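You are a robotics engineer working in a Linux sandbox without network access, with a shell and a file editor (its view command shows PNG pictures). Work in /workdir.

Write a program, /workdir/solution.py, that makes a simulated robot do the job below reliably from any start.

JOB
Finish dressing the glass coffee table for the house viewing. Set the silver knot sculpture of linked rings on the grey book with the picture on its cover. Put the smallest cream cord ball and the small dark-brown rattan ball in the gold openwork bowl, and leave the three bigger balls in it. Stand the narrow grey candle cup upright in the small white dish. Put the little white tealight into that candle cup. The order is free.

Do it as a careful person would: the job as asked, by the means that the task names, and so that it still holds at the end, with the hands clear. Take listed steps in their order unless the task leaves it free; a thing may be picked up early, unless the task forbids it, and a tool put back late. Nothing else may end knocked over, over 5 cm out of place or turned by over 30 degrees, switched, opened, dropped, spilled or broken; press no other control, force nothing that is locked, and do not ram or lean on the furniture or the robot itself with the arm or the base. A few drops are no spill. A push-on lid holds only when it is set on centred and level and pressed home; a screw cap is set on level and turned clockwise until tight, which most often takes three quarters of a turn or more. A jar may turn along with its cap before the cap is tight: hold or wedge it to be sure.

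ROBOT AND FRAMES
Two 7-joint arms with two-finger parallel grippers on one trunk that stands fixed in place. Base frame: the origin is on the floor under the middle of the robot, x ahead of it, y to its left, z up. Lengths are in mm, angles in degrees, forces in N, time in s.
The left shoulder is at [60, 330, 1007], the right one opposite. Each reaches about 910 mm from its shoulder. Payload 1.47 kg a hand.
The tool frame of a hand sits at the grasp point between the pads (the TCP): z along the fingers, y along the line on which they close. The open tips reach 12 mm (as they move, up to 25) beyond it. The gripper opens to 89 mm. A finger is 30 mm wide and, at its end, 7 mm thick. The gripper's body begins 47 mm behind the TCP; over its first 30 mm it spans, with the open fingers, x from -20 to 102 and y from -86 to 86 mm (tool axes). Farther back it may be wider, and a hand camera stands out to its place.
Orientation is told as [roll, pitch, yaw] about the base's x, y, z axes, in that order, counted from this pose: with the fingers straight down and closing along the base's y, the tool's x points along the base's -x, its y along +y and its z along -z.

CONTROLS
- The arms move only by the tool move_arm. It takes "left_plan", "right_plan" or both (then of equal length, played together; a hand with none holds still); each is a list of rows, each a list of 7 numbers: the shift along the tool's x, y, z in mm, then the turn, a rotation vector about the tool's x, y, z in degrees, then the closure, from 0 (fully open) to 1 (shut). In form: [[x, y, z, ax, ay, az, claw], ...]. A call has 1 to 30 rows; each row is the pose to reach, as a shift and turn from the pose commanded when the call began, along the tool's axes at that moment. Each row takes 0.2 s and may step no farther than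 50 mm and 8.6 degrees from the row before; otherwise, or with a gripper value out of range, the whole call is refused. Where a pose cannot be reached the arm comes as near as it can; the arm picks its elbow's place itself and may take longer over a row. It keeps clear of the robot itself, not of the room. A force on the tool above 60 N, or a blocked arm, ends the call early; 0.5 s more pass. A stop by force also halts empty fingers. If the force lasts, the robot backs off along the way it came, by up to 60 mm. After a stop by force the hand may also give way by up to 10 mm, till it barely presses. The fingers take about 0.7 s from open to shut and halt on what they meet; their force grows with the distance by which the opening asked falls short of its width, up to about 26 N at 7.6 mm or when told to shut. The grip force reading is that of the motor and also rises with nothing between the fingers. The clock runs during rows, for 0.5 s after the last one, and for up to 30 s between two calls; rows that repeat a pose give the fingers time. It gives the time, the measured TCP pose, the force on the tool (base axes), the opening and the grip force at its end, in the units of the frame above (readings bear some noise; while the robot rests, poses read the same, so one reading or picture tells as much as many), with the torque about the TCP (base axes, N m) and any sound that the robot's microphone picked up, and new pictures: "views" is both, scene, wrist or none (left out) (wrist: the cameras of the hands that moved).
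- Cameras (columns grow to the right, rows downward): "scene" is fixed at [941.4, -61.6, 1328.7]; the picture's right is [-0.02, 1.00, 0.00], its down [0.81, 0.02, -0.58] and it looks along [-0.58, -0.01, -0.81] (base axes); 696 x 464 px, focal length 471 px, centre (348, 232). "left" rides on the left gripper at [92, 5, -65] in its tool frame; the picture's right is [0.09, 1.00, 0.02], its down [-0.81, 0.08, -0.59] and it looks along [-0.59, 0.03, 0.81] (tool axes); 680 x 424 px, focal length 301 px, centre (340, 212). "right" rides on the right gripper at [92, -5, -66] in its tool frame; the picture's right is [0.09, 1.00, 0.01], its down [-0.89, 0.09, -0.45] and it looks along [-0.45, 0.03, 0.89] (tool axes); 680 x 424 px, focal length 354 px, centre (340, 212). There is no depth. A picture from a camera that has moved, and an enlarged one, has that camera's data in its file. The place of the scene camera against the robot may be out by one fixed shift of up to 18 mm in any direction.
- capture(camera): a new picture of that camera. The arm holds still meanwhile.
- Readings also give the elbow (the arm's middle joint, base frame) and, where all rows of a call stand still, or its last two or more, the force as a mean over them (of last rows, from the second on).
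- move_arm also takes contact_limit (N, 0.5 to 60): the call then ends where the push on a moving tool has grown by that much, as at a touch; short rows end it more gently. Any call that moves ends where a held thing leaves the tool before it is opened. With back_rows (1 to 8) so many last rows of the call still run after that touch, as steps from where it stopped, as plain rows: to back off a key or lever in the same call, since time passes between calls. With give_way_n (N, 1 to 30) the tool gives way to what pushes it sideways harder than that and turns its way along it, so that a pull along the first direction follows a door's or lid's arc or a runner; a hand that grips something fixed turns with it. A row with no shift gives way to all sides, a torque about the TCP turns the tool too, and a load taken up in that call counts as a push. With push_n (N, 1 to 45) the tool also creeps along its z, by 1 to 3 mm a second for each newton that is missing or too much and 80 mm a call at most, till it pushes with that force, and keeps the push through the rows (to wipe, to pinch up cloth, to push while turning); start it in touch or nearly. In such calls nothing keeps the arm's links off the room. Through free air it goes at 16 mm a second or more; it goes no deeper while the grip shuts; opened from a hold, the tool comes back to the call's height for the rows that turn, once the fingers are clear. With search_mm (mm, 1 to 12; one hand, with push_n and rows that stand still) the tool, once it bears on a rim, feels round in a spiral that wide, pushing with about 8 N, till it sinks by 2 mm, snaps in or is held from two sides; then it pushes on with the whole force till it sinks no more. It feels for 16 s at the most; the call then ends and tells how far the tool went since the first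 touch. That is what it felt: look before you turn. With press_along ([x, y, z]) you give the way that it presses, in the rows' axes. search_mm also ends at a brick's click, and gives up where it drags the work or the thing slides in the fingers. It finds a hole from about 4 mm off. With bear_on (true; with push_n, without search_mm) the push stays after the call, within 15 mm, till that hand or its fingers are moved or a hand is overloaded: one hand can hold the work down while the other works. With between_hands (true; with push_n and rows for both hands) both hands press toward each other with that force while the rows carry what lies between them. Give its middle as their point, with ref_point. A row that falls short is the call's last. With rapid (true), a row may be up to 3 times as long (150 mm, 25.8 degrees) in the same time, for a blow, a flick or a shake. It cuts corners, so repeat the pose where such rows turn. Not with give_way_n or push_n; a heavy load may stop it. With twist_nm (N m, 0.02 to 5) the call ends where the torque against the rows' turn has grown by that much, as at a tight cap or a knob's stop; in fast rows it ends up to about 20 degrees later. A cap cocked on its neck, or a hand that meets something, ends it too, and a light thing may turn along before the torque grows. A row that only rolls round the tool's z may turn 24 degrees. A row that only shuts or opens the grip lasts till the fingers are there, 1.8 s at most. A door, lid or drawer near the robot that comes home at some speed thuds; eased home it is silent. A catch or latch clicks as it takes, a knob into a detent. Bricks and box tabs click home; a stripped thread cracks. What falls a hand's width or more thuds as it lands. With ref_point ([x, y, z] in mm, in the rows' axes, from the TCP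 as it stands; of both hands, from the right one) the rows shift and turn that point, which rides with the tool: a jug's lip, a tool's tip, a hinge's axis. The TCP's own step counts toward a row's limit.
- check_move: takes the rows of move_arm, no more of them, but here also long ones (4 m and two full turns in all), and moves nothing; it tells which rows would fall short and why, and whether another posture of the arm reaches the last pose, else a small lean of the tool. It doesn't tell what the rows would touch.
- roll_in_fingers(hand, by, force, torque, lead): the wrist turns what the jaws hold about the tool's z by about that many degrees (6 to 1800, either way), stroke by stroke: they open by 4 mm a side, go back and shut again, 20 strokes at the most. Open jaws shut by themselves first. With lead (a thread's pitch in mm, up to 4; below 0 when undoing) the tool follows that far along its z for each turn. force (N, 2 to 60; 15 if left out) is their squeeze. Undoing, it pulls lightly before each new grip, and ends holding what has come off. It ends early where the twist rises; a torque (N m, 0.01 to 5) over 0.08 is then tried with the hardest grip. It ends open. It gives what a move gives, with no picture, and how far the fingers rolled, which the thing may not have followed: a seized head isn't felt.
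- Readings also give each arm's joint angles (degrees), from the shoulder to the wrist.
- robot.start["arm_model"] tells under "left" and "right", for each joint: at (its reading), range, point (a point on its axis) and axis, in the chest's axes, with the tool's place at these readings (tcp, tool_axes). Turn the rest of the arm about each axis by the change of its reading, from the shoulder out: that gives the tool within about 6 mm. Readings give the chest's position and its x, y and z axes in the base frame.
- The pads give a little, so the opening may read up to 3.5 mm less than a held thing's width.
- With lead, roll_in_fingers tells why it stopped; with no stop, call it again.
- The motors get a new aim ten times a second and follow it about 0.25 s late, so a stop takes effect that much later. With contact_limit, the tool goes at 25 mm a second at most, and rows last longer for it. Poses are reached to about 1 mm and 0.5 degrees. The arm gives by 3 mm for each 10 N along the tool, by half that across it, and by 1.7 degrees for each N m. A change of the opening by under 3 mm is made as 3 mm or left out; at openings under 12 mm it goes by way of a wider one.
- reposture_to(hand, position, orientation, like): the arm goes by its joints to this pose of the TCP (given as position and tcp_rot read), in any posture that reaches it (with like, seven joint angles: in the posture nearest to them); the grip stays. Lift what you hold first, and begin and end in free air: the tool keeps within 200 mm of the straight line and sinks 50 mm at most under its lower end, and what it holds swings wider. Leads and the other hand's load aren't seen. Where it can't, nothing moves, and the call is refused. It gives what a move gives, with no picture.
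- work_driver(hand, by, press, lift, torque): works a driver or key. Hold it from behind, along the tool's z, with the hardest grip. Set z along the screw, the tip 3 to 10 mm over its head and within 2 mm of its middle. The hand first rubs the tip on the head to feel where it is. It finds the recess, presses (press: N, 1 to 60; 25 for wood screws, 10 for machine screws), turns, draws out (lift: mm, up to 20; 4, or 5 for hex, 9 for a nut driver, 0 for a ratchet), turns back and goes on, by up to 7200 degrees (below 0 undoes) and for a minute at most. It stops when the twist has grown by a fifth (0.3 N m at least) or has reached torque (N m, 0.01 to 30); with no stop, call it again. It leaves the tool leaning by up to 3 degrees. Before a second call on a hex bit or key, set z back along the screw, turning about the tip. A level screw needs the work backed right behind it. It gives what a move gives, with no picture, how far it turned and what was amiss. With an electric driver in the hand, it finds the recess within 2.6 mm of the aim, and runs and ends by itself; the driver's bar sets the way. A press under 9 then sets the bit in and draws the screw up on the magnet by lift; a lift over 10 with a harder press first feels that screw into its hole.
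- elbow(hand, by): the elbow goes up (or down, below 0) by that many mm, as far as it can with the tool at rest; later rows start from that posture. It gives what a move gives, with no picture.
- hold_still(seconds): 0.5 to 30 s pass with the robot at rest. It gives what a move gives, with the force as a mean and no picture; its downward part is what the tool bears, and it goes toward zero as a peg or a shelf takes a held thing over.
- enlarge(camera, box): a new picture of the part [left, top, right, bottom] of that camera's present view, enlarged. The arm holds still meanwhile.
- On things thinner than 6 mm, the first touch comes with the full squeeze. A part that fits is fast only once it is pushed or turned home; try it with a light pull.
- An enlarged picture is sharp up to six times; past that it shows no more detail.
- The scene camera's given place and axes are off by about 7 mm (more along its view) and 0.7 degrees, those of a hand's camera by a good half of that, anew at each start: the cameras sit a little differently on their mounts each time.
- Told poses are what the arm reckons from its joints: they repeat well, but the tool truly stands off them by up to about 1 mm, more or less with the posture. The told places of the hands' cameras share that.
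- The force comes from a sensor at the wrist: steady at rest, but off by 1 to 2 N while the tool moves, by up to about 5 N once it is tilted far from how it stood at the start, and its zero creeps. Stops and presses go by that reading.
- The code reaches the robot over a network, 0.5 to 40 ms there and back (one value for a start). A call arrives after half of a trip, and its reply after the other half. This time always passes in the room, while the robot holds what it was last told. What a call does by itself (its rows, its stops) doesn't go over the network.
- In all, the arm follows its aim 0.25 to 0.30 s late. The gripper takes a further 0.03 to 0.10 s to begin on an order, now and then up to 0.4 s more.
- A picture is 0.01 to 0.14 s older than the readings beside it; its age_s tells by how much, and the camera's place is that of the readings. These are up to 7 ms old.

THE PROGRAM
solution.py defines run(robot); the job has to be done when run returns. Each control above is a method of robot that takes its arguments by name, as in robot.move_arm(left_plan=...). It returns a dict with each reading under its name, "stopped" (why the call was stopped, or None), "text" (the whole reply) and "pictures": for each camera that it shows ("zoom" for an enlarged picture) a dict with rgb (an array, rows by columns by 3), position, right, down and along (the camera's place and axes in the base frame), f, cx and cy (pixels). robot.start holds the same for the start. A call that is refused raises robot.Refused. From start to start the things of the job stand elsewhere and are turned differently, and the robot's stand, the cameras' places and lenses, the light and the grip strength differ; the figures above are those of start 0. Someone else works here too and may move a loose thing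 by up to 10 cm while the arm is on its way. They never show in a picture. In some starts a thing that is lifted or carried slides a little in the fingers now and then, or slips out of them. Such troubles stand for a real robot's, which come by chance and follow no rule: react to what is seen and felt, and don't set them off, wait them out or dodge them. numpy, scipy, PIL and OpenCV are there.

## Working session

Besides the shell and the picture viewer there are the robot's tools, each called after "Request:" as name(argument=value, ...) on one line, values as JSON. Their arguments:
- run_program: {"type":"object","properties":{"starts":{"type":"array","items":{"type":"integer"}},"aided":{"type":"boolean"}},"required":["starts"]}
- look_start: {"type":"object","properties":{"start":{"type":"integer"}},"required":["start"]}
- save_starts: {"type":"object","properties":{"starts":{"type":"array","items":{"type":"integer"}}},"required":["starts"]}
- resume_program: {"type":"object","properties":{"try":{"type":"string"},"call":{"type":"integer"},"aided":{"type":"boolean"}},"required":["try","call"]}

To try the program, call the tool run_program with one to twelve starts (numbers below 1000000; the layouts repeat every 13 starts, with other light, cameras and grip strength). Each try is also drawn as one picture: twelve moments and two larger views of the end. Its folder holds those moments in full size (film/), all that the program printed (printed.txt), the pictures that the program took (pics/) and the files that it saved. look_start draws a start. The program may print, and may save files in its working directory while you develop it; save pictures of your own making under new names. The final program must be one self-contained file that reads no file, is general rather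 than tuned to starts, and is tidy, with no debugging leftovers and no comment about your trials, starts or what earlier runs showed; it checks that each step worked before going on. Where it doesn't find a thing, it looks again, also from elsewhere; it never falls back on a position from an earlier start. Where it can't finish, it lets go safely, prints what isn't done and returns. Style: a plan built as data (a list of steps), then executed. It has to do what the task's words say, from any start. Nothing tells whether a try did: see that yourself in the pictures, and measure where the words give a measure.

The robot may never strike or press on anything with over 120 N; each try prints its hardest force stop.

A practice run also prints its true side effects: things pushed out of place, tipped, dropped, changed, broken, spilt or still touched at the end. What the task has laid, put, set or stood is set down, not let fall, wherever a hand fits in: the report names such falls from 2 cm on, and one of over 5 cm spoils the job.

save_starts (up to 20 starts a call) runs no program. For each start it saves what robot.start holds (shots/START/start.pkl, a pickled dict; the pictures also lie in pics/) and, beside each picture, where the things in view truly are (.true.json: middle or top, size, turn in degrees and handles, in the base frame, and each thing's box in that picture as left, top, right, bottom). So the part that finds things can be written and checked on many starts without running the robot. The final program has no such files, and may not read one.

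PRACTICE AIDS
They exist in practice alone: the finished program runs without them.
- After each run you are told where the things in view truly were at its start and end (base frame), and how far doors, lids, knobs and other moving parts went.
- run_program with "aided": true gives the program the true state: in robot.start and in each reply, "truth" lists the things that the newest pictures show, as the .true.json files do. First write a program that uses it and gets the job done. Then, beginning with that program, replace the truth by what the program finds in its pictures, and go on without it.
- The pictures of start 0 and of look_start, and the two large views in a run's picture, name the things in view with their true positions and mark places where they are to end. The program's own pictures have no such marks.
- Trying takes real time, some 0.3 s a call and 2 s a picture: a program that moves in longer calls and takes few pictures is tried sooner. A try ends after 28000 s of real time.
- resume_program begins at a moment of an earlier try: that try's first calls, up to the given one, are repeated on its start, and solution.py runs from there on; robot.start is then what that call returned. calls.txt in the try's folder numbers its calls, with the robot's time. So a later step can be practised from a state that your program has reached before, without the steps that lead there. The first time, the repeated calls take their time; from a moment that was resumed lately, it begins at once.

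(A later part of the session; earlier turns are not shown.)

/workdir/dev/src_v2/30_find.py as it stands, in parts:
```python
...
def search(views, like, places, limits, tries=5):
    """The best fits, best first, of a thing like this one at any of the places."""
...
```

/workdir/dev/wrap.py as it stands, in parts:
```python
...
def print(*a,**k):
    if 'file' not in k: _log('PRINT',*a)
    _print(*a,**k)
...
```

Request:
run_program(starts=[104,105,106,107,108,109,110,111,112,114,115,116], aided=true)

```text
start 104: the program ran to its end; ended at 328 s after 214 calls; force stops 0; side effects: none; picture: runs/022_start104/film.png
truly, at the start (base frame, mm): knot sculpture middle [464.0, 248.0, 427.0], turned 180.0 degrees; grey design book middle [465.0, 34.0, 431.0], turned -91.0 degrees; small cotton cord ball middle [282.0, -62.0, 415.0], turned 100.0 degrees; openwork bowl top [497.0, -310.0, 413.0], turned -156.0 degrees; small rattan ball middle [667.0, -153.0, 414.0], turned 90.0 degrees; narrow candle cup middle [280.0, 156.0, 426.0], turned -166.0 degrees; trinket dish top [684.0, 161.0, 391.0], turned -170.0 degrees; tealight middle [313.0, 49.0, 391.0], turned -97.0 degrees; votive top [280.0, 156.0, 387.0], turned -166.0 degrees; grey design book cover middle [466.0, 34.0, 441.0], turned to -0.0 degrees (shut 0.0, open 175.0); black photo book cover middle [476.0, 26.0, 419.0], turned to -0.0 degrees (shut 0.0, open 175.0); black photo book middle [477.0, 26.0, 402.0], turned 88.0 degrees; medium cotton cord ball middle [540.0, -285.0, 460.0], turned -162.0 degrees; medium cotton cord ball middle [452.0, -287.0, 459.0], turned -154.0 degrees; openwork bowl middle [497.0, -310.0, 454.0], turned -156.0 degrees; medium twine ball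 middle [498.0, -359.0, 458.0], turned -159.0 degrees
truly, at the end (base frame, mm): knot sculpture middle [466.0, 34.0, 486.0], turned -122.0 degrees; grey design book middle [465.0, 34.0, 431.0], turned -91.0 degrees; small cotton cord ball middle [425.0, -354.0, 474.0], turned 78.0 degrees; openwork bowl top [497.0, -310.0, 413.0], turned -156.0 degrees; small rattan ball middle [573.0, -351.0, 474.0], turned 58.0 degrees; narrow candle cup middle [686.0, 161.0, 434.0], turned -136.0 degrees; medium twine ball middle [498.0, -359.0, 458.0], turned -160.0 degrees; medium cotton cord ball middle [452.0, -284.0, 459.0], turned -154.0 degrees; openwork bowl middle [497.0, -310.0, 454.0], turned -156.0 degrees; medium cotton cord ball middle [540.0, -285.0, 460.0], turned -166.0 degrees
truly, parts that move: grey design book cover turns from 0 (shut) to 175 (open) degrees: -0 at the start, -0 to -0 on the way, -0 at the end; black photo book cover turns from 0 (shut) to 175 (open) degrees: -0 at the start, -0 to -0 on the way, -0 at the end

start 105: the program ran to its end; ended at 413 s after 275 calls; force stops 0; side effects: none; picture: runs/022_start105/film.png
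truly, at the start (base frame, mm): knot sculpture middle [453.0, -276.0, 430.0], turned -4.0 degrees; grey design book middle [450.0, -72.0, 435.0], turned -91.0 degrees; small cotton cord ball middle [668.0, 160.0, 419.0], turned 0.0 degrees; small rattan ball middle [274.0, 2.0, 418.0], turned -87.0 degrees; narrow candle cup middle [623.0, -176.0, 430.0], turned 69.0 degrees; trinket dish top [260.0, -128.0, 395.0], turned -94.0 degrees; tealight middle [667.0, -34.0, 396.0], turned 32.0 degrees; votive top [623.0, -176.0, 392.0], turned 69.0 degrees; medium cotton cord ball middle [504.0, 318.0, 462.0], turned 81.0 degrees; medium cotton cord ball middle [456.0, 246.0, 463.0], turned 73.0 degrees; openwork bowl middle [461.0, 295.0, 458.0], turned 79.0 degrees; medium twine ball middle [420.0, 321.0, 462.0], turned 75.0 degrees; grey design book cover middle [452.0, -72.0, 444.0], turned to -0.0 degrees (shut 0.0, open 175.0)
truly, at the end (base frame, mm): knot sculpture middle [449.0, -71.0, 488.0], turned 109.0 degrees; grey design book middle [450.0, -72.0, 435.0], turned -91.0 degrees; small cotton cord ball middle [465.0, 379.0, 477.0], turned 86.0 degrees; small rattan ball middle [530.0, 249.0, 475.0], turned -65.0 degrees; narrow candle cup middle [259.0, -129.0, 438.0], turned 107.0 degrees; trinket dish top [260.0, -128.0, 395.0], turned -94.0 degrees; votive top [259.0, -129.0, 399.0], turned 107.0 degrees; medium twine ball middle [419.0, 321.0, 462.0], turned 75.0 degrees; medium cotton cord ball middle [504.0, 318.0, 462.0], turned 79.0 degrees; openwork bowl middle [461.0, 295.0, 458.0], turned 79.0 degrees; medium cotton cord ball middle [456.0, 246.0, 463.0], turned 74.0 degrees
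truly, parts that move: grey design book cover turns from 0 (shut) to 175 (open) degrees: -0 at the start, -0 to -0 on the way, -0 at the end; black photo book cover turns from 0 (shut) to 175 (open) degrees: -0 at the start, -0 to -0 on the way, -0 at the end
stand the candle cup in the dish: the candle cup is not where it was

start 106: the program ran to its end; ended at 370 s after 243 calls; force stops 0; side effects: none; picture: runs/022_start106/film.png
truly, at the start (base frame, mm): knot sculpture middle [525.0, 264.0, 435.0], turned 174.0 degrees; grey design book middle [538.0, 72.0, 440.0], turned 85.0 degrees; small cotton cord ball middle [312.0, -75.0, 422.0], turned 84.0 degrees; small rattan ball middle [690.0, -165.0, 422.0], turned 84.0 degrees; narrow candle cup middle [330.0, 251.0, 434.0], turned 75.0 degrees; trinket dish top [742.0, 179.0, 400.0], turned -77.0 degrees; tealight middle [347.0, 79.0, 400.0], turned -11.0 degrees; votive top [330.0, 251.0, 396.0], turned 75.0 degrees; medium cotton cord ball middle [525.0, -259.0, 466.0], turned -154.0 degrees; medium cotton cord ball middle [442.0, -272.0, 465.0], turned -147.0 degrees; openwork bowl middle [487.0, -288.0, 460.0], turned -149.0 degrees; grey design book cover middle [537.0, 72.0, 450.0], turned to -0.0 degrees (shut 0.0, open 175.0); black photo book cover middle [514.0, 51.0, 428.0], turned to -0.0 degrees (shut 0.0, open 175.0); medium twine ball middle [495.0, -335.0, 464.0], turned -152.0 degrees; black photo book middle [512.0, 51.0, 411.0], turned -95.0 degrees; glass coffee table middle [511.0, -116.0, 199.0], turned 84.0 degrees
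truly, at the end (base frame, mm): knot sculpture middle [539.0, 72.0, 494.0], turned -126.0 degrees; grey design book middle [538.0, 72.0, 440.0], turned 85.0 degrees; small cotton cord ball middle [564.0, -318.0, 481.0], turned 20.0 degrees; small rattan ball middle [423.0, -337.0, 477.0], turned 122.0 degrees; narrow candle cup middle [743.0, 178.0, 441.0], turned 85.0 degrees; trinket dish top [742.0, 179.0, 400.0], turned -77.0 degrees; votive top [743.0, 178.0, 403.0], turned 85.0 degrees; medium twine ball middle [493.0, -333.0, 464.0], turned -150.0 degrees; medium cotton cord ball middle [441.0, -270.0, 465.0], turned -145.0 degrees; openwork bowl middle [487.0, -288.0, 460.0], turned -149.0 degrees; medium cotton cord ball middle [524.0, -257.0, 466.0], turned -152.0 degrees
truly, parts that move: grey design book cover turns from 0 (shut) to 175 (open) degrees: -0 at the start, -0 to -0 on the way, -0 at the end; black photo book cover turns from 0 (shut) to 175 (open) degrees: -0 at the start, -0 to -0 on the way, -0 at the end
put the tealight into the cup: the tealight is not where it was

start 107: the program ran to its end; ended at 425 s after 277 calls; force stops 0; side effects: none; picture: runs/022_start107/film.png
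truly, at the start (base frame, mm): knot sculpture middle [510.0, -250.0, 426.0], turned -175.0 degrees; grey design book middle [486.0, -17.0, 430.0], turned -98.0 degrees; small cotton cord ball middle [686.0, -44.0, 416.0], turned 170.0 degrees; small rattan ball middle [310.0, 53.0, 415.0], turned -104.0 degrees; narrow candle cup middle [704.0, -224.0, 428.0], turned -86.0 degrees; trinket dish top [306.0, -184.0, 393.0], turned 85.0 degrees; tealight middle [718.0, -135.0, 393.0], turned -23.0 degrees; votive top [704.0, -224.0, 389.0], turned -86.0 degrees; grey design book cover middle [488.0, -18.0, 439.0], turned to -0.0 degrees (shut 0.0, open 175.0); medium twine ball middle [447.0, 291.0, 458.0], turned 172.0 degrees; medium cotton cord ball middle [517.0, 336.0, 460.0], turned 170.0 degrees
truly, at the end (base frame, mm): knot sculpture middle [485.0, -19.0, 481.0], turned -79.0 degrees; grey design book middle [486.0, -17.0, 430.0], turned -98.0 degrees; small cotton cord ball middle [514.0, 262.0, 474.0], turned -82.0 degrees; small rattan ball middle [385.0, 330.0, 472.0], turned -52.0 degrees; narrow candle cup middle [306.0, -184.0, 435.0], turned -70.0 degrees; trinket dish top [306.0, -184.0, 393.0], turned 85.0 degrees; tealight middle [306.0, -183.0, 404.0], turned -15.0 degrees; votive top [306.0, -184.0, 396.0], turned -70.0 degrees; medium cotton cord ball middle [441.0, 375.0, 459.0], turned 178.0 degrees; openwork bowl middle [468.0, 334.0, 455.0], turned 176.0 degrees; medium cotton cord ball middle [517.0, 336.0, 460.0], turned 169.0 degrees; medium twine ball middle [447.0, 292.0, 458.0], turned 172.0 degrees
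truly, parts that move: grey design book cover turns from 0 (shut) to 175 (open) degrees: -0 at the start, -0 to -0 on the way, -0 at the end; black photo book cover turns from 0 (shut) to 175 (open) degrees: -0 at the start, -0 to -0 on the way, -0 at the end
put the tealight into the cup: the tealight is not where it was

start 108: the program ran to its end; ended at 376 s after 246 calls; force stops 0; side effects: none; picture: runs/022_start108/film.png
truly, at the start (base frame, mm): knot sculpture middle [478.0, -313.0, 442.0], turned -2.0 degrees; grey design book middle [475.0, -87.0, 447.0], turned -83.0 degrees; small cotton cord ball middle [664.0, 41.0, 428.0], turned -91.0 degrees; small rattan ball middle [300.0, 14.0, 427.0], turned 9.0 degrees; narrow candle cup middle [664.0, -253.0, 440.0], turned 80.0 degrees; trinket dish top [271.0, -167.0, 405.0], turned -92.0 degrees; tealight middle [674.0, -146.0, 406.0], turned 18.0 degrees; votive top [664.0, -253.0, 402.0], turned 80.0 degrees; grey design book cover middle [477.0, -87.0, 457.0], turned to -0.0 degrees (shut 0.0, open 175.0); medium twine ball middle [493.0, 225.0, 470.0], turned -119.0 degrees; black photo book cover middle [489.0, -98.0, 435.0], turned to -0.0 degrees (shut 0.0, open 175.0); black photo book middle [491.0, -98.0, 417.0], turned 91.0 degrees; openwork bowl middle [460.0, 260.0, 466.0], turned -116.0 degrees; medium cotton cord ball middle [476.0, 306.0, 472.0], turned -121.0 degrees; medium cotton cord ball middle [414.0, 249.0, 471.0], turned -114.0 degrees
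truly, at the end (base frame, mm): knot sculpture middle [477.0, -86.0, 503.0], turned 106.0 degrees; grey design book middle [475.0, -87.0, 447.0], turned -83.0 degrees; small cotton cord ball middle [549.0, 278.0, 483.0], turned -50.0 degrees; small rattan ball middle [413.0, 324.0, 485.0], turned 7.0 degrees; narrow candle cup middle [272.0, -166.0, 447.0], turned 110.0 degrees; trinket dish top [271.0, -167.0, 405.0], turned -92.0 degrees; tealight middle [274.0, -165.0, 416.0], turned 35.0 degrees; votive top [272.0, -166.0, 409.0], turned 110.0 degrees; medium cotton cord ball middle [482.0, 307.0, 470.0], turned -137.0 degrees; medium cotton cord ball middle [419.0, 252.0, 472.0], turned -110.0 degrees; openwork bowl middle [469.0, 262.0, 466.0], turned -117.0 degrees; medium twine ball middle [498.0, 225.0, 470.0], turned -124.0 degrees
truly, parts that move: grey design book cover turns from 0 (shut) to 175 (open) degrees: -0 at the start, -0 to -0 on the way, -0 at the end; black photo book cover turns from 0 (shut) to 175 (open) degrees: -0 at the start, -0 to -0 on the way, -0 at the end

start 109: the program ran to its end; ended at 370 s after 246 calls; force stops 0; side effects: none; picture: runs/022_start109/film.png
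truly, at the start (base frame, mm): knot sculpture middle [495.0, -246.0, 431.0], turned 1.0 degrees; grey design book middle [476.0, -49.0, 436.0], turned -85.0 degrees; small cotton cord ball middle [664.0, 57.0, 420.0], turned 175.0 degrees; small rattan ball middle [285.0, 54.0, 419.0], turned 173.0 degrees; narrow candle cup middle [680.0, -137.0, 431.0], turned -72.0 degrees; trinket dish top [290.0, -190.0, 397.0], turned -81.0 degrees; tealight middle [688.0, -30.0, 397.0], turned 78.0 degrees; votive top [680.0, -137.0, 393.0], turned -72.0 degrees; medium twine ball middle [471.0, 273.0, 462.0], turned -138.0 degrees; medium cotton cord ball middle [483.0, 355.0, 463.0], turned -141.0 degrees; openwork bowl middle [452.0, 317.0, 458.0], turned -135.0 degrees; trinket dish middle [290.0, -190.0, 400.0], turned -81.0 degrees; medium cotton cord ball middle [404.0, 322.0, 462.0], turned -133.0 degrees; grey design book cover middle [477.0, -49.0, 445.0], turned to -0.0 degrees (shut 0.0, open 175.0); black photo book cover middle [489.0, -27.0, 424.0], turned to -0.0 degrees (shut 0.0, open 175.0)
truly, at the end (base frame, mm): knot sculpture middle [478.0, -50.0, 489.0], turned 104.0 degrees; grey design book middle [476.0, -49.0, 436.0], turned -85.0 degrees; small cotton cord ball middle [402.0, 251.0, 475.0], turned -100.0 degrees; openwork bowl top [452.0, 316.0, 418.0], turned -135.0 degrees; small rattan ball middle [535.0, 305.0, 476.0], turned -143.0 degrees; narrow candle cup middle [290.0, -190.0, 438.0], turned -62.0 degrees; trinket dish top [290.0, -190.0, 397.0], turned -81.0 degrees; tealight middle [292.0, -190.0, 408.0], turned 68.0 degrees; votive top [290.0, -190.0, 400.0], turned -62.0 degrees; medium cotton cord ball middle [483.0, 355.0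, 464.0], turned -141.0 degrees; medium cotton cord ball middle [404.0, 323.0, 462.0], turned -134.0 degrees; openwork bowl middle [452.0, 316.0, 458.0], turned -135.0 degrees; medium twine ball middle [470.0, 273.0, 462.0], turned -140.0 degrees
truly, parts that move: grey design book cover turns from 0 (shut) to 175 (open) degrees: -0 at the start, -0 to -0 on the way, -0 at the end; black photo book cover turns from 0 (shut) to 175 (open) degrees: -0 at the start, -0 to -0 on the way, -0 at the end

start 110: the program ran to its end; ended at 426 s after 276 calls; force stops 0; side effects: none; picture: runs/022_start110/film.png
truly, at the start (base frame, mm): knot sculpture middle [530.0, -289.0, 448.0], turned -4.0 degrees; grey design book middle [522.0, -93.0, 453.0], turned -81.0 degrees; small cotton cord ball middle [732.0, 60.0, 436.0], turned -94.0 degrees; small rattan ball middle [304.0, 34.0, 436.0], turned 143.0 degrees; narrow candle cup middle [724.0, -281.0, 448.0], turned -17.0 degrees; trinket dish top [311.0, -85.0, 413.0], turned -106.0 degrees; tealight middle [706.0, -184.0, 414.0], turned -161.0 degrees; votive top [724.0, -281.0, 410.0], turned -17.0 degrees; medium cotton cord ball middle [535.0, 250.0, 480.0], turned 65.0 degrees; medium cotton cord ball middle [591.0, 313.0, 479.0], turned 72.0 degrees; openwork bowl middle [546.0, 297.0, 474.0], turned 70.0 degrees; medium twine ball middle [510.0, 328.0, 478.0], turned 67.0 degrees; grey design book cover middle [524.0, -93.0, 462.0], turned to -0.0 degrees (shut 0.0, open 175.0)
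truly, at the end (base frame, mm): knot sculpture middle [521.0, -92.0, 505.0], turned 98.0 degrees; grey design book middle [522.0, -93.0, 453.0], turned -81.0 degrees; small cotton cord ball middle [562.0, 378.0, 492.0], turned 22.0 degrees; small rattan ball middle [607.0, 243.0, 492.0], turned 157.0 degrees; narrow candle cup middle [311.0, -85.0, 455.0], turned 23.0 degrees; trinket dish top [311.0, -85.0, 413.0], turned -106.0 degrees; votive top [311.0, -85.0, 417.0], turned 23.0 degrees; medium twine ball middle [510.0, 328.0, 479.0], turned 67.0 degrees; openwork bowl middle [546.0, 297.0, 474.0], turned 70.0 degrees; medium cotton cord ball middle [592.0, 313.0, 479.0], turned 71.0 degrees; medium cotton cord ball middle [535.0, 250.0, 480.0], turned 66.0 degrees
truly, parts that move: grey design book cover turns from 0 (shut) to 175 (open) degrees: -0 at the start, -0 to -0 on the way, -0 at the end; black photo book cover turns from 0 (shut) to 175 (open) degrees: -0 at the start, -0 to -0 on the way, -0 at the end

start 111: the program ran to its end; ended at 376 s after 246 calls; force stops 0; side effects: none; picture: runs/022_start111/film.png
truly, at the start (base frame, mm): knot sculpture middle [465.0, -263.0, 423.0], turned -7.0 degrees; grey design book middle [475.0, -64.0, 428.0], turned -93.0 degrees; small cotton cord ball middle [676.0, 66.0, 409.0], turned -97.0 degrees; openwork bowl top [498.0, 327.0, 407.0], turned 132.0 degrees; small rattan ball middle [307.0, 159.0, 408.0], turned -97.0 degrees; narrow candle cup middle [634.0, -280.0, 420.0], turned -97.0 degrees; trinket dish top [274.0, -44.0, 386.0], turned 6.0 degrees; tealight middle [639.0, -58.0, 387.0], turned -72.0 degrees; votive top [634.0, -280.0, 383.0], turned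 -97.0 degrees; grey design book cover middle [476.0, -64.0, 438.0], turned to -0.0 degrees (shut 0.0, open 175.0); medium cotton cord ball middle [533.0, 296.0, 451.0], turned 127.0 degrees; black photo book cover middle [480.0, -40.0, 416.0], turned to -0.0 degrees (shut 0.0, open 175.0); openwork bowl middle [498.0, 327.0, 445.0], turned 132.0 degrees; medium twine ball middle [455.0, 311.0, 449.0], turned 129.0 degrees; medium cotton cord ball middle [505.0, 373.0, 450.0], turned 134.0 degrees; black photo book middle [481.0, -40.0, 398.0], turned 93.0 degrees
truly, at the end (base frame, mm): knot sculpture middle [476.0, -67.0, 483.0], turned 106.0 degrees; grey design book middle [475.0, -64.0, 428.0], turned -93.0 degrees; small cotton cord ball middle [573.0, 354.0, 464.0], turned -76.0 degrees; small rattan ball middle [438.0, 379.0, 462.0], turned -130.0 degrees; narrow candle cup middle [273.0, -47.0, 427.0], turned -47.0 degrees; trinket dish top [274.0, -44.0, 386.0], turned 6.0 degrees; votive top [273.0, -47.0, 390.0], turned -47.0 degrees; medium cotton cord ball middle [506.0, 375.0, 449.0], turned 135.0 degrees; medium twine ball middle [455.0, 313.0, 449.0], turned 128.0 degrees; openwork bowl middle [498.0, 329.0, 445.0], turned 132.0 degrees; medium cotton cord ball middle [533.0, 296.0, 451.0], turned 120.0 degrees
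truly, parts that move: grey design book cover turns from 0 (shut) to 175 (open) degrees: -0 at the start, -0 to -0 on the way, -0 at the end; black photo book cover turns from 0 (shut) to 175 (open) degrees: -0 at the start, -0 to -0 on the way, -0 at the end

start 112: the program ran to its end; ended at 372 s after 248 calls; force stops 0; side effects: none; picture: runs/022_start112/film.png
truly, at the start (base frame, mm): knot sculpture middle [534.0, -301.0, 435.0], turned 2.0 degrees; grey design book middle [510.0, -108.0, 440.0], turned -162.0 degrees; small cotton cord ball middle [712.0, -60.0, 424.0], turned -65.0 degrees; small rattan ball middle [262.0, 10.0, 423.0], turned 100.0 degrees; narrow candle cup middle [707.0, -290.0, 435.0], turned -88.0 degrees; trinket dish top [309.0, -202.0, 401.0], turned 77.0 degrees; tealight middle [724.0, -198.0, 401.0], turned 83.0 degrees; votive top [707.0, -290.0, 397.0], turned -88.0 degrees; medium cotton cord ball middle [516.0, 213.0, 466.0], turned 11.0 degrees; grey design book cover middle [511.0, -109.0, 450.0], turned to -0.0 degrees (shut 0.0, open 175.0); openwork bowl middle [480.0, 245.0, 462.0], turned 9.0 degrees; medium twine ball middle [491.0, 292.0, 466.0], turned 5.0 degrees; medium cotton cord ball middle [433.0, 233.0, 467.0], turned 3.0 degrees; trinket dish middle [309.0, -202.0, 404.0], turned 77.0 degrees; black photo book cover middle [522.0, -92.0, 428.0], turned to -0.0 degrees (shut 0.0, open 175.0); black photo book middle [523.0, -94.0, 411.0], turned 9.0 degrees
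truly, at the end (base frame, mm): knot sculpture middle [509.0, -107.0, 493.0], turned 48.0 degrees; grey design book middle [510.0, -108.0, 440.0], turned -162.0 degrees; small cotton cord ball middle [465.0, 161.0, 483.0], turned -12.0 degrees; small rattan ball middle [420.0, 305.0, 482.0], turned 113.0 degrees; narrow candle cup middle [309.0, -203.0, 442.0], turned -58.0 degrees; trinket dish top [309.0, -202.0, 401.0], turned 77.0 degrees; votive top [309.0, -203.0, 404.0], turned -58.0 degrees; medium twine ball middle [491.0, 291.0, 466.0], turned 4.0 degrees; medium cotton cord ball middle [432.0, 233.0, 467.0], turned 1.0 degrees; openwork bowl middle [479.0, 244.0, 462.0], turned 7.0 degrees; medium cotton cord ball middle [515.0, 212.0, 466.0], turned 10.0 degrees
truly, parts that move: grey design book cover turns from 0 (shut) to 175 (open) degrees: -0 at the start, -0 to -0 on the way, -0 at the end; black photo book cover turns from 0 (shut) to 175 (open) degrees: -0 at the start, -0 to -0 on the way, -0 at the end

start 114: the program ran to its end; ended at 408 s after 275 calls; force stops 0; side effects: none; picture: runs/022_start114/film.png
truly, at the start (base frame, mm): knot sculpture middle [560.0, -289.0, 432.0], turned -143.0 degrees; grey design book middle [508.0, -83.0, 437.0], turned -168.0 degrees; small cotton cord ball middle [702.0, 25.0, 422.0], turned 61.0 degrees; openwork bowl top [441.0, 272.0, 420.0], turned 180.0 degrees; small rattan ball middle [308.0, 2.0, 421.0], turned 166.0 degrees; narrow candle cup middle [738.0, -150.0, 434.0], turned -143.0 degrees; trinket dish top [333.0, -179.0, 399.0], turned -121.0 degrees; tealight middle [705.0, -60.0, 399.0], turned -1.0 degrees; votive top [738.0, -150.0, 395.0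], turned -143.0 degrees; medium cotton cord ball middle [490.0, 278.0, 466.0], turned 174.0 degrees; medium twine ball middle [423.0, 228.0, 465.0], turned 176.0 degrees
truly, at the end (base frame, mm): knot sculpture middle [507.0, -83.0, 488.0], turned -139.0 degrees; grey design book middle [508.0, -83.0, 437.0], turned -168.0 degrees; small cotton cord ball middle [493.0, 205.0, 482.0], turned 15.0 degrees; small rattan ball middle [358.0, 262.0, 478.0], turned -138.0 degrees; narrow candle cup middle [334.0, -179.0, 441.0], turned -113.0 degrees; trinket dish top [333.0, -179.0, 399.0], turned -121.0 degrees; tealight middle [334.0, -177.0, 410.0], turned 7.0 degrees; votive top [334.0, -179.0, 402.0], turned -113.0 degrees; medium cotton cord ball middle [410.0, 311.0, 465.0], turned -178.0 degrees; medium cotton cord ball middle [490.0, 278.0, 467.0], turned 177.0 degrees; openwork bowl middle [441.0, 272.0, 461.0], turned 180.0 degrees; medium twine ball middle [423.0, 229.0, 464.0], turned 176.0 degrees
truly, parts that move: grey design book cover turns from 0 (shut) to 175 (open) degrees: -0 at the start, -0 to -0 on the way, -0 at the end; black photo book cover turns from 0 (shut) to 175 (open) degrees: -0 at the start, -0 to -0 on the way, -0 at the end

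start 115: the program ran to its end; ended at 540 s after 364 calls; force stops 0; side effects: none; picture: runs/022_start115/film.png
truly, at the start (base frame, mm): knot sculpture middle [496.0, -241.0, 436.0], turned 0.0 degrees; grey design book middle [478.0, -40.0, 441.0], turned -97.0 degrees; small cotton cord ball middle [683.0, 93.0, 423.0], turned -36.0 degrees; small rattan ball middle [260.0, 48.0, 422.0], turned 115.0 degrees; narrow candle cup middle [670.0, -236.0, 434.0], turned -90.0 degrees; trinket dish top [267.0, -94.0, 399.0], turned -179.0 degrees; tealight middle [683.0, -21.0, 400.0], turned 153.0 degrees; votive top [670.0, -236.0, 396.0], turned -90.0 degrees; medium cotton cord ball middle [485.0, 312.0, 465.0], turned 4.0 degrees; openwork bowl middle [453.0, 348.0, 460.0], turned 2.0 degrees; medium twine ball middle [469.0, 392.0, 464.0], turned -1.0 degrees; grey design book cover middle [480.0, -40.0, 450.0], turned to -0.0 degrees (shut 0.0, open 175.0); medium cotton cord ball middle [405.0, 341.0, 466.0], turned -3.0 degrees; black photo book cover middle [485.0, -21.0, 428.0], turned to -0.0 degrees (shut 0.0, open 175.0)
truly, at the end (base frame, mm): knot sculpture middle [478.0, -41.0, 495.0], turned 113.0 degrees; grey design book middle [478.0, -40.0, 441.0], turned -97.0 degrees; small cotton cord ball middle [400.0, 415.0, 480.0], turned -75.0 degrees; small rattan ball middle [533.0, 364.0, 475.0], turned -175.0 degrees; narrow candle cup middle [269.0, -94.0, 441.0], turned -48.0 degrees; trinket dish top [267.0, -94.0, 399.0], turned -179.0 degrees; tealight middle [267.0, -89.0, 411.0], turned 147.0 degrees; votive top [269.0, -94.0, 403.0], turned -48.0 degrees; medium twine ball middle [470.0, 395.0, 464.0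], turned -1.0 degrees; medium cotton cord ball middle [406.0, 343.0, 466.0], turned -2.0 degrees; openwork bowl middle [454.0, 351.0, 460.0], turned 2.0 degrees; medium cotton cord ball middle [485.0, 314.0, 465.0], turned 4.0 degrees
truly, parts that move: grey design book cover turns from 0 (shut) to 175 (open) degrees: -0 at the start, -0 to -0 on the way, -0 at the end; black photo book cover turns from 0 (shut) to 175 (open) degrees: -0 at the start, -0 to -0 on the way, -0 at the end
stand the candle cup in the dish: the right arm was stopped (stopped in row 5 (right hand): the held thing left the tool; the commanded pose is now the measured one)
stand the candle cup in the dish: the right arm was stopped (stopped in row 5 (right hand): the held thing left the tool; the commanded pose is now the measured one)

start 116: the program ran to its end; ended at 467 s after 294 calls; force stops 0; side effects: none; picture: runs/022_start116/film.png
truly, at the start (base frame, mm): knot sculpture middle [470.0, -206.0, 425.0], turned 167.0 degrees; grey design book middle [501.0, 17.0, 430.0], turned -95.0 degrees; small cotton cord ball middle [675.0, 108.0, 415.0], turned -94.0 degrees; small rattan ball middle [304.0, 186.0, 414.0], turned -94.0 degrees; narrow candle cup middle [667.0, -218.0, 426.0], turned -31.0 degrees; trinket dish top [273.0, 39.0, 392.0], turned 162.0 degrees; tealight middle [666.0, 17.0, 392.0], turned 126.0 degrees; votive top [667.0, -218.0, 388.0], turned -31.0 degrees; medium cotton cord ball middle [496.0, 299.0, 459.0], turned 90.0 degrees; medium cotton cord ball middle [521.0, 382.0, 458.0], turned 98.0 degrees; openwork bowl middle [486.0, 348.0, 454.0], turned 96.0 degrees; medium twine ball middle [440.0, 361.0, 457.0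], turned 92.0 degrees; grey design book cover middle [503.0, 17.0, 439.0], turned to -0.0 degrees (shut 0.0, open 175.0); black photo book cover middle [488.0, 1.0, 418.0], turned to -0.0 degrees (shut 0.0, open 175.0); black photo book middle [490.0, 1.0, 402.0], turned 83.0 degrees
truly, at the end (base frame, mm): knot sculpture middle [500.0, 17.0, 482.0], turned 114.0 degrees; grey design book middle [501.0, 17.0, 430.0], turned -95.0 degrees; small cotton cord ball middle [466.0, 432.0, 473.0], turned -10.0 degrees; small rattan ball middle [564.0, 328.0, 470.0], turned -4.0 degrees; narrow candle cup middle [274.0, 38.0, 434.0], turned 19.0 degrees; trinket dish top [273.0, 39.0, 392.0], turned 162.0 degrees; votive top [274.0, 38.0, 395.0], turned 19.0 degrees; medium twine ball middle [438.0, 365.0, 457.0], turned 92.0 degrees; medium cotton cord ball middle [519.0, 385.0, 458.0], turned 97.0 degrees; openwork bowl middle [484.0, 351.0, 454.0], turned 95.0 degrees; medium cotton cord ball middle [494.0, 303.0, 459.0], turned 92.0 degrees
truly, parts that move: grey design book cover turns from 0 (shut) to 175 (open) degrees: -0 at the start, -0 to -0 on the way, -0 at the end; black photo book cover turns from 0 (shut) to 175 (open) degrees: -0 at the start, -0 to -0 on the way, -0 at the end
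put the tealight into the cup: the hand has no room to set the tealight down
```

```bash
cd /workdir && cat > dev/sum2.py <<'E'
import glob,re,sys,numpy as np
for d in sorted(glob.glob(f'/workdir/runs/{sys.argv[1]}*')):
    o=[]; s=int(d.split('start')[1]); z=0
    for l in open(d+'/log.txt'):
        n=l.split()[0] if l.split() else ''; l1=re.sub(r' +',' ',l).strip()
        if 'CHOOSE' in l: o.append('|'+l.split()[4][:3]+('' if l1.endswith('None') else '*')+('(%s)'%l.split()[3] if float(l.split()[3][:-1])>5 else ''))
        if ' rest ' in l: z=float(re.search(r'\[(.*?)\]',l)[1].split()[2])
        if 'stop:' in l: o.append('%+.0f'%(float(re.search(r'\(\[(.*?)\]',l)[1].split(',')[2])-z))
        m=re.search(r'TRUTH (moved|slid) (.*?) \[(.*?)\]',l)
        if m:
            v=np.array(m[3].split(),float)
            if m[2]=='tealight' and v[2]<-55: o.append('drop:'+l.split()[-1])
            elif np.linalg.norm(v)>(12 if m[1]=='moved' and 'ball' in m[2] else 5): o.append('<%s %s %s %s>'%(n,m[1],m[2][-10:],v.round().astype(int).tolist()))
        if re.search('PRINT|!!|REFUSED|Error|UNCONF',l) and 'thud' not in l: o.append('{%s %s}'%(n,l1.split(': ')[-1][-60:] if 'PRINT' in l else l1[9:70]))
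    print(s,'L%d'%(s%13),*o)
E
python dev/sum2.py 022
```

```text
104 L0 |rat +0 |cor -10 |can -1 |tea drop:0 |kno -0
105 L1 |rat -2 |cor -2 |can <117 moved candle cup [4, -84, 0]> {119  UNCONFIRMED candle cup shown 1.00} {119 the candle cup is not where it was} |can +1 |tea* +0 |tea drop:0 |kno +1
106 L2 |rat -2 |cor -2 |can -0 |tea <151 moved tealight [-8, 28, 0]> <152 moved tealight [-10, 43, 0]> {153  UNCONFIRMED tealight shown 1.00} {153 the tealight is not where it was} {168  !! left hand out of reach, approached as far as the arm can } {174  !! left hand out of reach, approached as far as the arm can } |tea drop:0 |kno +0
107 L3 |rat -4 |cor -3 <102 moved  cord ball [7, 10, -10]> |can -0 |tea* <154 moved tealight [-34, 76, 0]> {156  UNCONFIRMED tealight shown 1.00} {156 the tealight is not where it was} |tea* +0 |tea drop:0 |kno +1
108 L4 |rat -3 |cor <100 moved nwork bowl [9, 1, 0]> -8 |can +0 |tea* +0 |tea drop:0 |kno +0
109 L5 |rat -0 |cor -0 |can -0 |tea* +0 |tea drop:0 |kno <230 slid  sculpture [1, -1, 6]> +10 +10
110 L6 |rat -4 |cor* +3 |cor -2 |can -1 |tea* +0 |tea drop:0 |kno +1
111 L7 |rat -1 |cor -3 |can +2 |tea* +3 |tea drop:0 |kno <227 slid  sculpture [0, 1, 5]> +6
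112 L8 |rat +1 |cor -2 |can -1 |tea* +0 |tea drop:0 |kno +0
114 L10 |rat -1 |cor* +4 |cor -2 |can -1 |tea* +0 |tea drop:0 |kno +1
115 L11 |rat -4 |cor -6 |can <127 slid candle cup [8, 1, 103]> +61 {127 g left the tool; the commanded pose is now the measured one)} |can <164 slid candle cup [0, -8, 117]> +74 {164 g left the tool; the commanded pose is now the measured one)} |can -1 |tea* +0 |tea drop:0 |kno +0
116 L12 |rat -1 |cor -2 |can -0 |tea* +0 {170 the hand has no room to set the tealight down} |tea* -0 |tea drop:0 |kno +0
```

```bash
cd /workdir && rm -rf dev/src_v2 && cp -r src dev/src_v2; f(){ grep -E "^ *($2) " runs/022_start$1/log.txt | grep -v ' fit ' | sed -E 's/ +/ /g; s/stopped in row.*\(\[/([/; s/approached as far as the arm can//' | cut -c1-260; }; f 106 '16[0-9]|17[0-9]|18[0-9]|19[0-2]'; echo; f 116 '1[4-9][0-9]|2[0-4][0-9]'; grep -h 'CHOOSE.*\]\]' runs/022*/log.txt | sed -E 's/ +/ /g' | cut -d' ' -f4-
```

```text
168 264.9 !! left hand out of reach,  row 10 (row 10: the arm is stretched; short by 10.0 mm and 2.0 degrees)
174 270.1 !! left hand out of reach,  row 3 (row 3: joint 7 at its end (1 is at the shoulder); short by 4.0 mm and 3.0 degrees)
176 271.1 CHOOSE 2.3s tealight left [324.8 152.2 421.6] spin4 lean[10. -0.] spare69 cost 1.9 None
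188 287.1 picked w 33.6 /33.9 26.3 tealight [327.5 150.2 391.8] s0.72 k0.980 ERR [-1.5 0.2 -0.6]

149 251.7 CHOOSE 0.3s tealight left [658.6 21. 414.4] spin-3 lean[20. 0.] spare2 cost 9.7 [[545.8 16.9 440.7]]
161 265.1 picked w 33.9 /34.4 27.6 tealight [665.4 16.9 384. ] s0.86 k0.995 ERR [-0.6 -0.1 -0.3]
164 269.7 rest [657.1 21.2 412.7] station
167 276.4 stop: ([657.8, 20.6, 412.8], [0.4, 0.7, 0.9])
167 276.4 RELEASE [657.8 20.6 412.8] spin-3 lean[20. -0.] spare2 w 33.9 [666.0, 16.0, 392.0] 0
170 281.7 PRINT put the tealight into the cup: the hand has no room to set the tealight down
193 312.4 CHOOSE 0.3s tealight left [658. 19.6 414.3] spin-3 lean[20. 0.] spare2 cost 9.7 [[545.2 15.5 440.7]]
205 328.0 picked w 33.9 /34.4 28.1 tealight [665.7 15.5 383.9] s0.86 k0.995 ERR [-0.3 0.5 -0.4]
208 332.8 rest [538.5 18.7 471.7] station
211 338.9 stop: ([538.6, 18.8, 471.2], [0.6, 0.2, 0.3])
211 338.9 RELEASE [538.6 18.8 471.2] spin3 lean[20. 0.] spare118 w 33.9 [546.0, 15.0, 448.0] 0
223 355.0 CHOOSE 0.0s tealight right [545.4 14.6 470.6] spin5 lean[0. 0.] spare54 cost 0.6 None
236 371.5 picked w 34.5 /34.4 27.5 tealight [545.2 14.5 440.4] s0.79 k0.995 ERR [ 0.2 -1.5 0.1]
242 379.2 rest [273.7 39.5 501.5] 
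245 385.0 RELEASE [273.3 40. 501.5] spin-0 lean[-0. -0.] spare64 w 34.5 [273.0, 40.0, 479.0] 0
247 387.4 TRUTH moved tealight [ 0. 2. -76.] -> [274.0, 41.0, 403.0] 0
0.1s tealight right [659.4 -37.1 419.1] spin4 lean[20. 0.] spare10 cost 8.3 [[606.6 -52.9 388.8]]
0.2s tealight right [ 708.6 -139.3 416.3] spin4 lean[25. 0.] spare6 cost 13.2 [[ 638.2 -135.8 385.6]]
0.2s tealight right [677.5 -63.4 415.5] spin-3 lean[20. 0.] spare3 cost 9.4 [[ 645.3 -140.6 385.2]]
0.1s tealight right [ 672.2 -146.7 426.8] spin3 lean[5. 0.] spare8 cost 1.7 [[ 654.2 -145.9 396.8]]
0.2s tealight right [678.8 -36. 420.4] spin5 lean[25. 0.] spare1 cost 14.0 [[ 647.7 -130.9 389.8]]
CHOOSE 0.4s cord ball left [720.9 62.8 450.4] spin-28 lean[ 30. -20.] spare2 cost 16.2 [[711.1 60.3 435.7]]
0.1s tealight right [ 700.8 -185.3 434.7] spin-3 lean[10. 0.] spare9 cost 2.8 [[ 665. -184.6 404.9]]
0.1s tealight right [635.1 -60.7 409.1] spin-15 lean[10. 0.] spare12 cost 2.4 [[ 639.3 -120. 379.4]]
0.2s tealight right [ 716.1 -198.3 424.5] spin-1 lean[15. 0.] spare4 cost 6.1 [[ 682.2 -277.2 394.8]]
CHOOSE 0.6s cord ball left [692.4 27.3 437.9] spin6 lean[30. 0.] spare2 cost 14.9 [[600.8 104.2 422.3]]
0.1s tealight right [693.2 -64.4 421.7] spin-3 lean[30. 0.] spare4 cost 18.9 [[ 584.6 -100.3 446.9]]
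0.2s tealight right [674.8 -27. 423.4] spin4 lean[25. 0.] spare3 cost 13.7 [[ 643.7 -121.9 392.8]]
0.3s tealight left [658.6 21. 414.4] spin-3 lean[20. 0.] spare2 cost 9.7 [[545.8 16.9 440.7]]
0.3s tealight left [658. 19.6 414.3] spin-3 lean[20. 0.] spare2 cost 9.7 [[545.2 15.5 440.7]]
```

```bash
cd /workdir && wc -l src/* dev/sol.py && cat dev/build.sh && cat dev/wrap.py
```

```text
    74 src/00_head.py
   152 src/10_view.py
   194 src/20_shape.py
   134 src/30_find.py
   126 src/40_arm.py
   141 src/50_room.py
   130 src/60_plan.py
   281 src/70_job.py
  1232 dev/sol.py
  2464 total
cd /workdir; cat src/*.py > dev/sol.py; cat dev/sol.py dev/wrap.py > solution.py; python -c "import solution"


# ================= development wrapper (not part of the final program)
import time as _time, pickle as _pickle, traceback as _tb
np.set_printoptions(precision=1, suppress=True, linewidth=200)
_NAMES={'grey book':'grey design book','black book':'black photo book','bowl':'openwork bowl','dish':'trinket dish','candle cup':'narrow candle cup','knot':'knot sculpture','tealight':'tealight','rattan ball':'small rattan ball','cord ball':'small cotton cord ball'}
_S=dict(n=0,t=0,truth={},log=None,views=[])
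def _log(*a):
    if _S['log'] is None: _S['log']=open('log.txt','w')
    print('%3d %5.1f'%(_S['n'],_S['t']),*a,file=_S['log'],flush=True)
def _err(th):
    if th is None: return 'None'
    t=_S['truth'].get(_NAMES.get(th.kind.name)); s='%s %s s%.2f k%.3f'%(th.kind.name,th.place,th.score,th.scale[0])
    if th.tilt>0.5: s+=' tilt%.0f'%th.tilt
    if t:
        c=np.array(t.get('centre',t.get('top'))); s+=' ERR %s'%(th.middle-c)
        if th.kind.boxy: s+=' yaw %.0f'%wrapped(th.yaw-t['yaw'])
        if t.get('tilt') and th.kind not in SMALL_BALLS: s+=' truetilt %s'%t['tilt']
    return s
class _Spy:
    def __init__(s,r): s._r=r; s.start=r.start; s.Refused=r.Refused; s._note(r.start)
    def _note(s,r):
        for x in r.get('truth') or []:
            if 'centre' not in x and x['name'] in _S['truth']: continue
            old=_S['truth'].get(x['name'])
            if old and 'centre' in old and 'centre' in x and x['name']!='medium cotton cord ball' and x['name']!=_S.get('held'):
                d=np.subtract(x['centre'],old['centre'])
                if np.linalg.norm(d)>2.5: _log('      TRUTH moved',x['name'],d,'->',x['centre'],x.get('tilt'))
            _S['truth'][x['name']]=x
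            if x['name']==_S.get('held') and 'centre' in x and 'left_position' in r:
                h=_S['arm']; R=turn('xyz',r[h+'_tcp_rot'])@FINGERS_DOWN; c=np.r_[(np.array(x['centre'])-r[h+'_position'])@R,x['tilt']/2*('ball' not in x['name'])]
                if _S['inhand'] is None: _S['inhand']=c
                if np.linalg.norm(c-_S['inhand'])>2.5: _log('      TRUTH slid',x['name'],(c-_S['inhand'])[:3],'tilt',x['tilt'],'at',x['centre'],'w',r[h+'_width']); _S['inhand']=c
    def __getattr__(s,name):
        f=getattr(s._r,name)
        def call(**k):
            try: r=f(**k)
            except s.Refused as e: _log('REFUSED',name,str(e)[:200]); raise
            _S['n']+=1; _S['t']=r.get('t',_S['t']); s._note(r)
            if r.get('stopped'): _log('  stop:',r['stopped'][:110],*[(r[h+'_position'],r[h+'_contact_force']) for h in HANDS if h+'_plan' in k])
            for key in r:
                if 'reach' in key or 'sound' in key or 'heard' in key: _log('  !!',key,str(r[key])[-200:])
            return r
        return call
def _after(cls,name,fn,before=None):
    f=getattr(cls,name)
    def g(self,*a,**k):
        t0=_time.process_time()
        if before: before(self,*a)
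        r=f(self,*a,**k); fn(self,r,_time.process_time()-t0,*a); return r
    setattr(cls,name,g)
def _ang(arm,p): return '%s spin%.0f lean%s spare%.0f'%(p.position,arm.spin(p),Rotation.from_matrix(p.axes@FINGERS_DOWN).as_euler('ZYX',degrees=True)[1:].round(),arm.spare_reach(p))
_after(Room,'best_fit',lambda s,r,dt,like,views,places:_log('    fit',like.kind.name if r is None else '',len(views),'v',len(places),'p %.1fs'%dt,_err(r)))
_after(Room,'take_stock',lambda s,r,dt,*a:_log('stock %.1fs table %.1f'%(dt,s.table),_S['truth'].get('openwork bowl',{}).get('foot_top_z'),_err(s.things.get(BOOK))))
_after(Job,'choose',lambda s,r,dt,step:_log('CHOOSE %.1fs'%dt,step.thing.name,r[0].hand,_ang(r[0],r[1].pose),'cost %.1f'%r[1].cost,r[2] and r[2].places))
def _picked(s,r,dt,arm,kind,hold):
    _S['held']=_NAMES[kind.name]; _log('  picked w',arm.opening,'/%.1f'%hold.width,arm.reading[arm.hand+'_finger_force'],_err(arm.held)); _S['arm']=arm.hand; _S['inhand']=None
_after(Job,'pick_up',_picked)
def _opening(arm,o):
    if _S.get('held') and _S['arm']==arm.hand:
        t=_S['truth'].get(_S.get('held'),{}); _log('  RELEASE',_ang(arm,arm.pose),'w',arm.opening,t.get('centre'),t.get('tilt')); _S['held']=None
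_after(Arm,'set_opening',lambda *a:None,_opening)
_after(Job,'carry',lambda s,r,dt,arm,hold,step,station:_log('  rest',r.position,'station' if station else ''))
_after(Job,'confirm',lambda s,r,dt,kind,view:r or _log('  UNCONFIRMED',kind.name,'shown %.2f'%view.shown(s.room[kind])))
_vinit=View.__init__
def _vi(self,picture,hand,pose,opening,mount):
    _vinit(self,picture,hand,pose,opening,mount); self.n=_S['n']
    _S['views'].append(dict(n=_S['n'],picture={k:v for k,v in picture.items() if k!='rgb'},hand=hand,pose=tuple(pose),opening=opening,mount=mount,truth=dict(_S['truth']),held=_S.get('held')))
View.__init__=_vi
_print=print
def print(*a,**k):
    if 'file' not in k: _log('PRINT',*a)
    _print(*a,**k)
_run=run
def run(robot):
    try: _run(_Spy(robot))
    except Exception: _log(_tb.format_exc()); raise
    finally:
        _pickle.dump(_S['views'],open('views.pkl','wb'))
        _log('END cpu %.0f'%_time.process_time())
```

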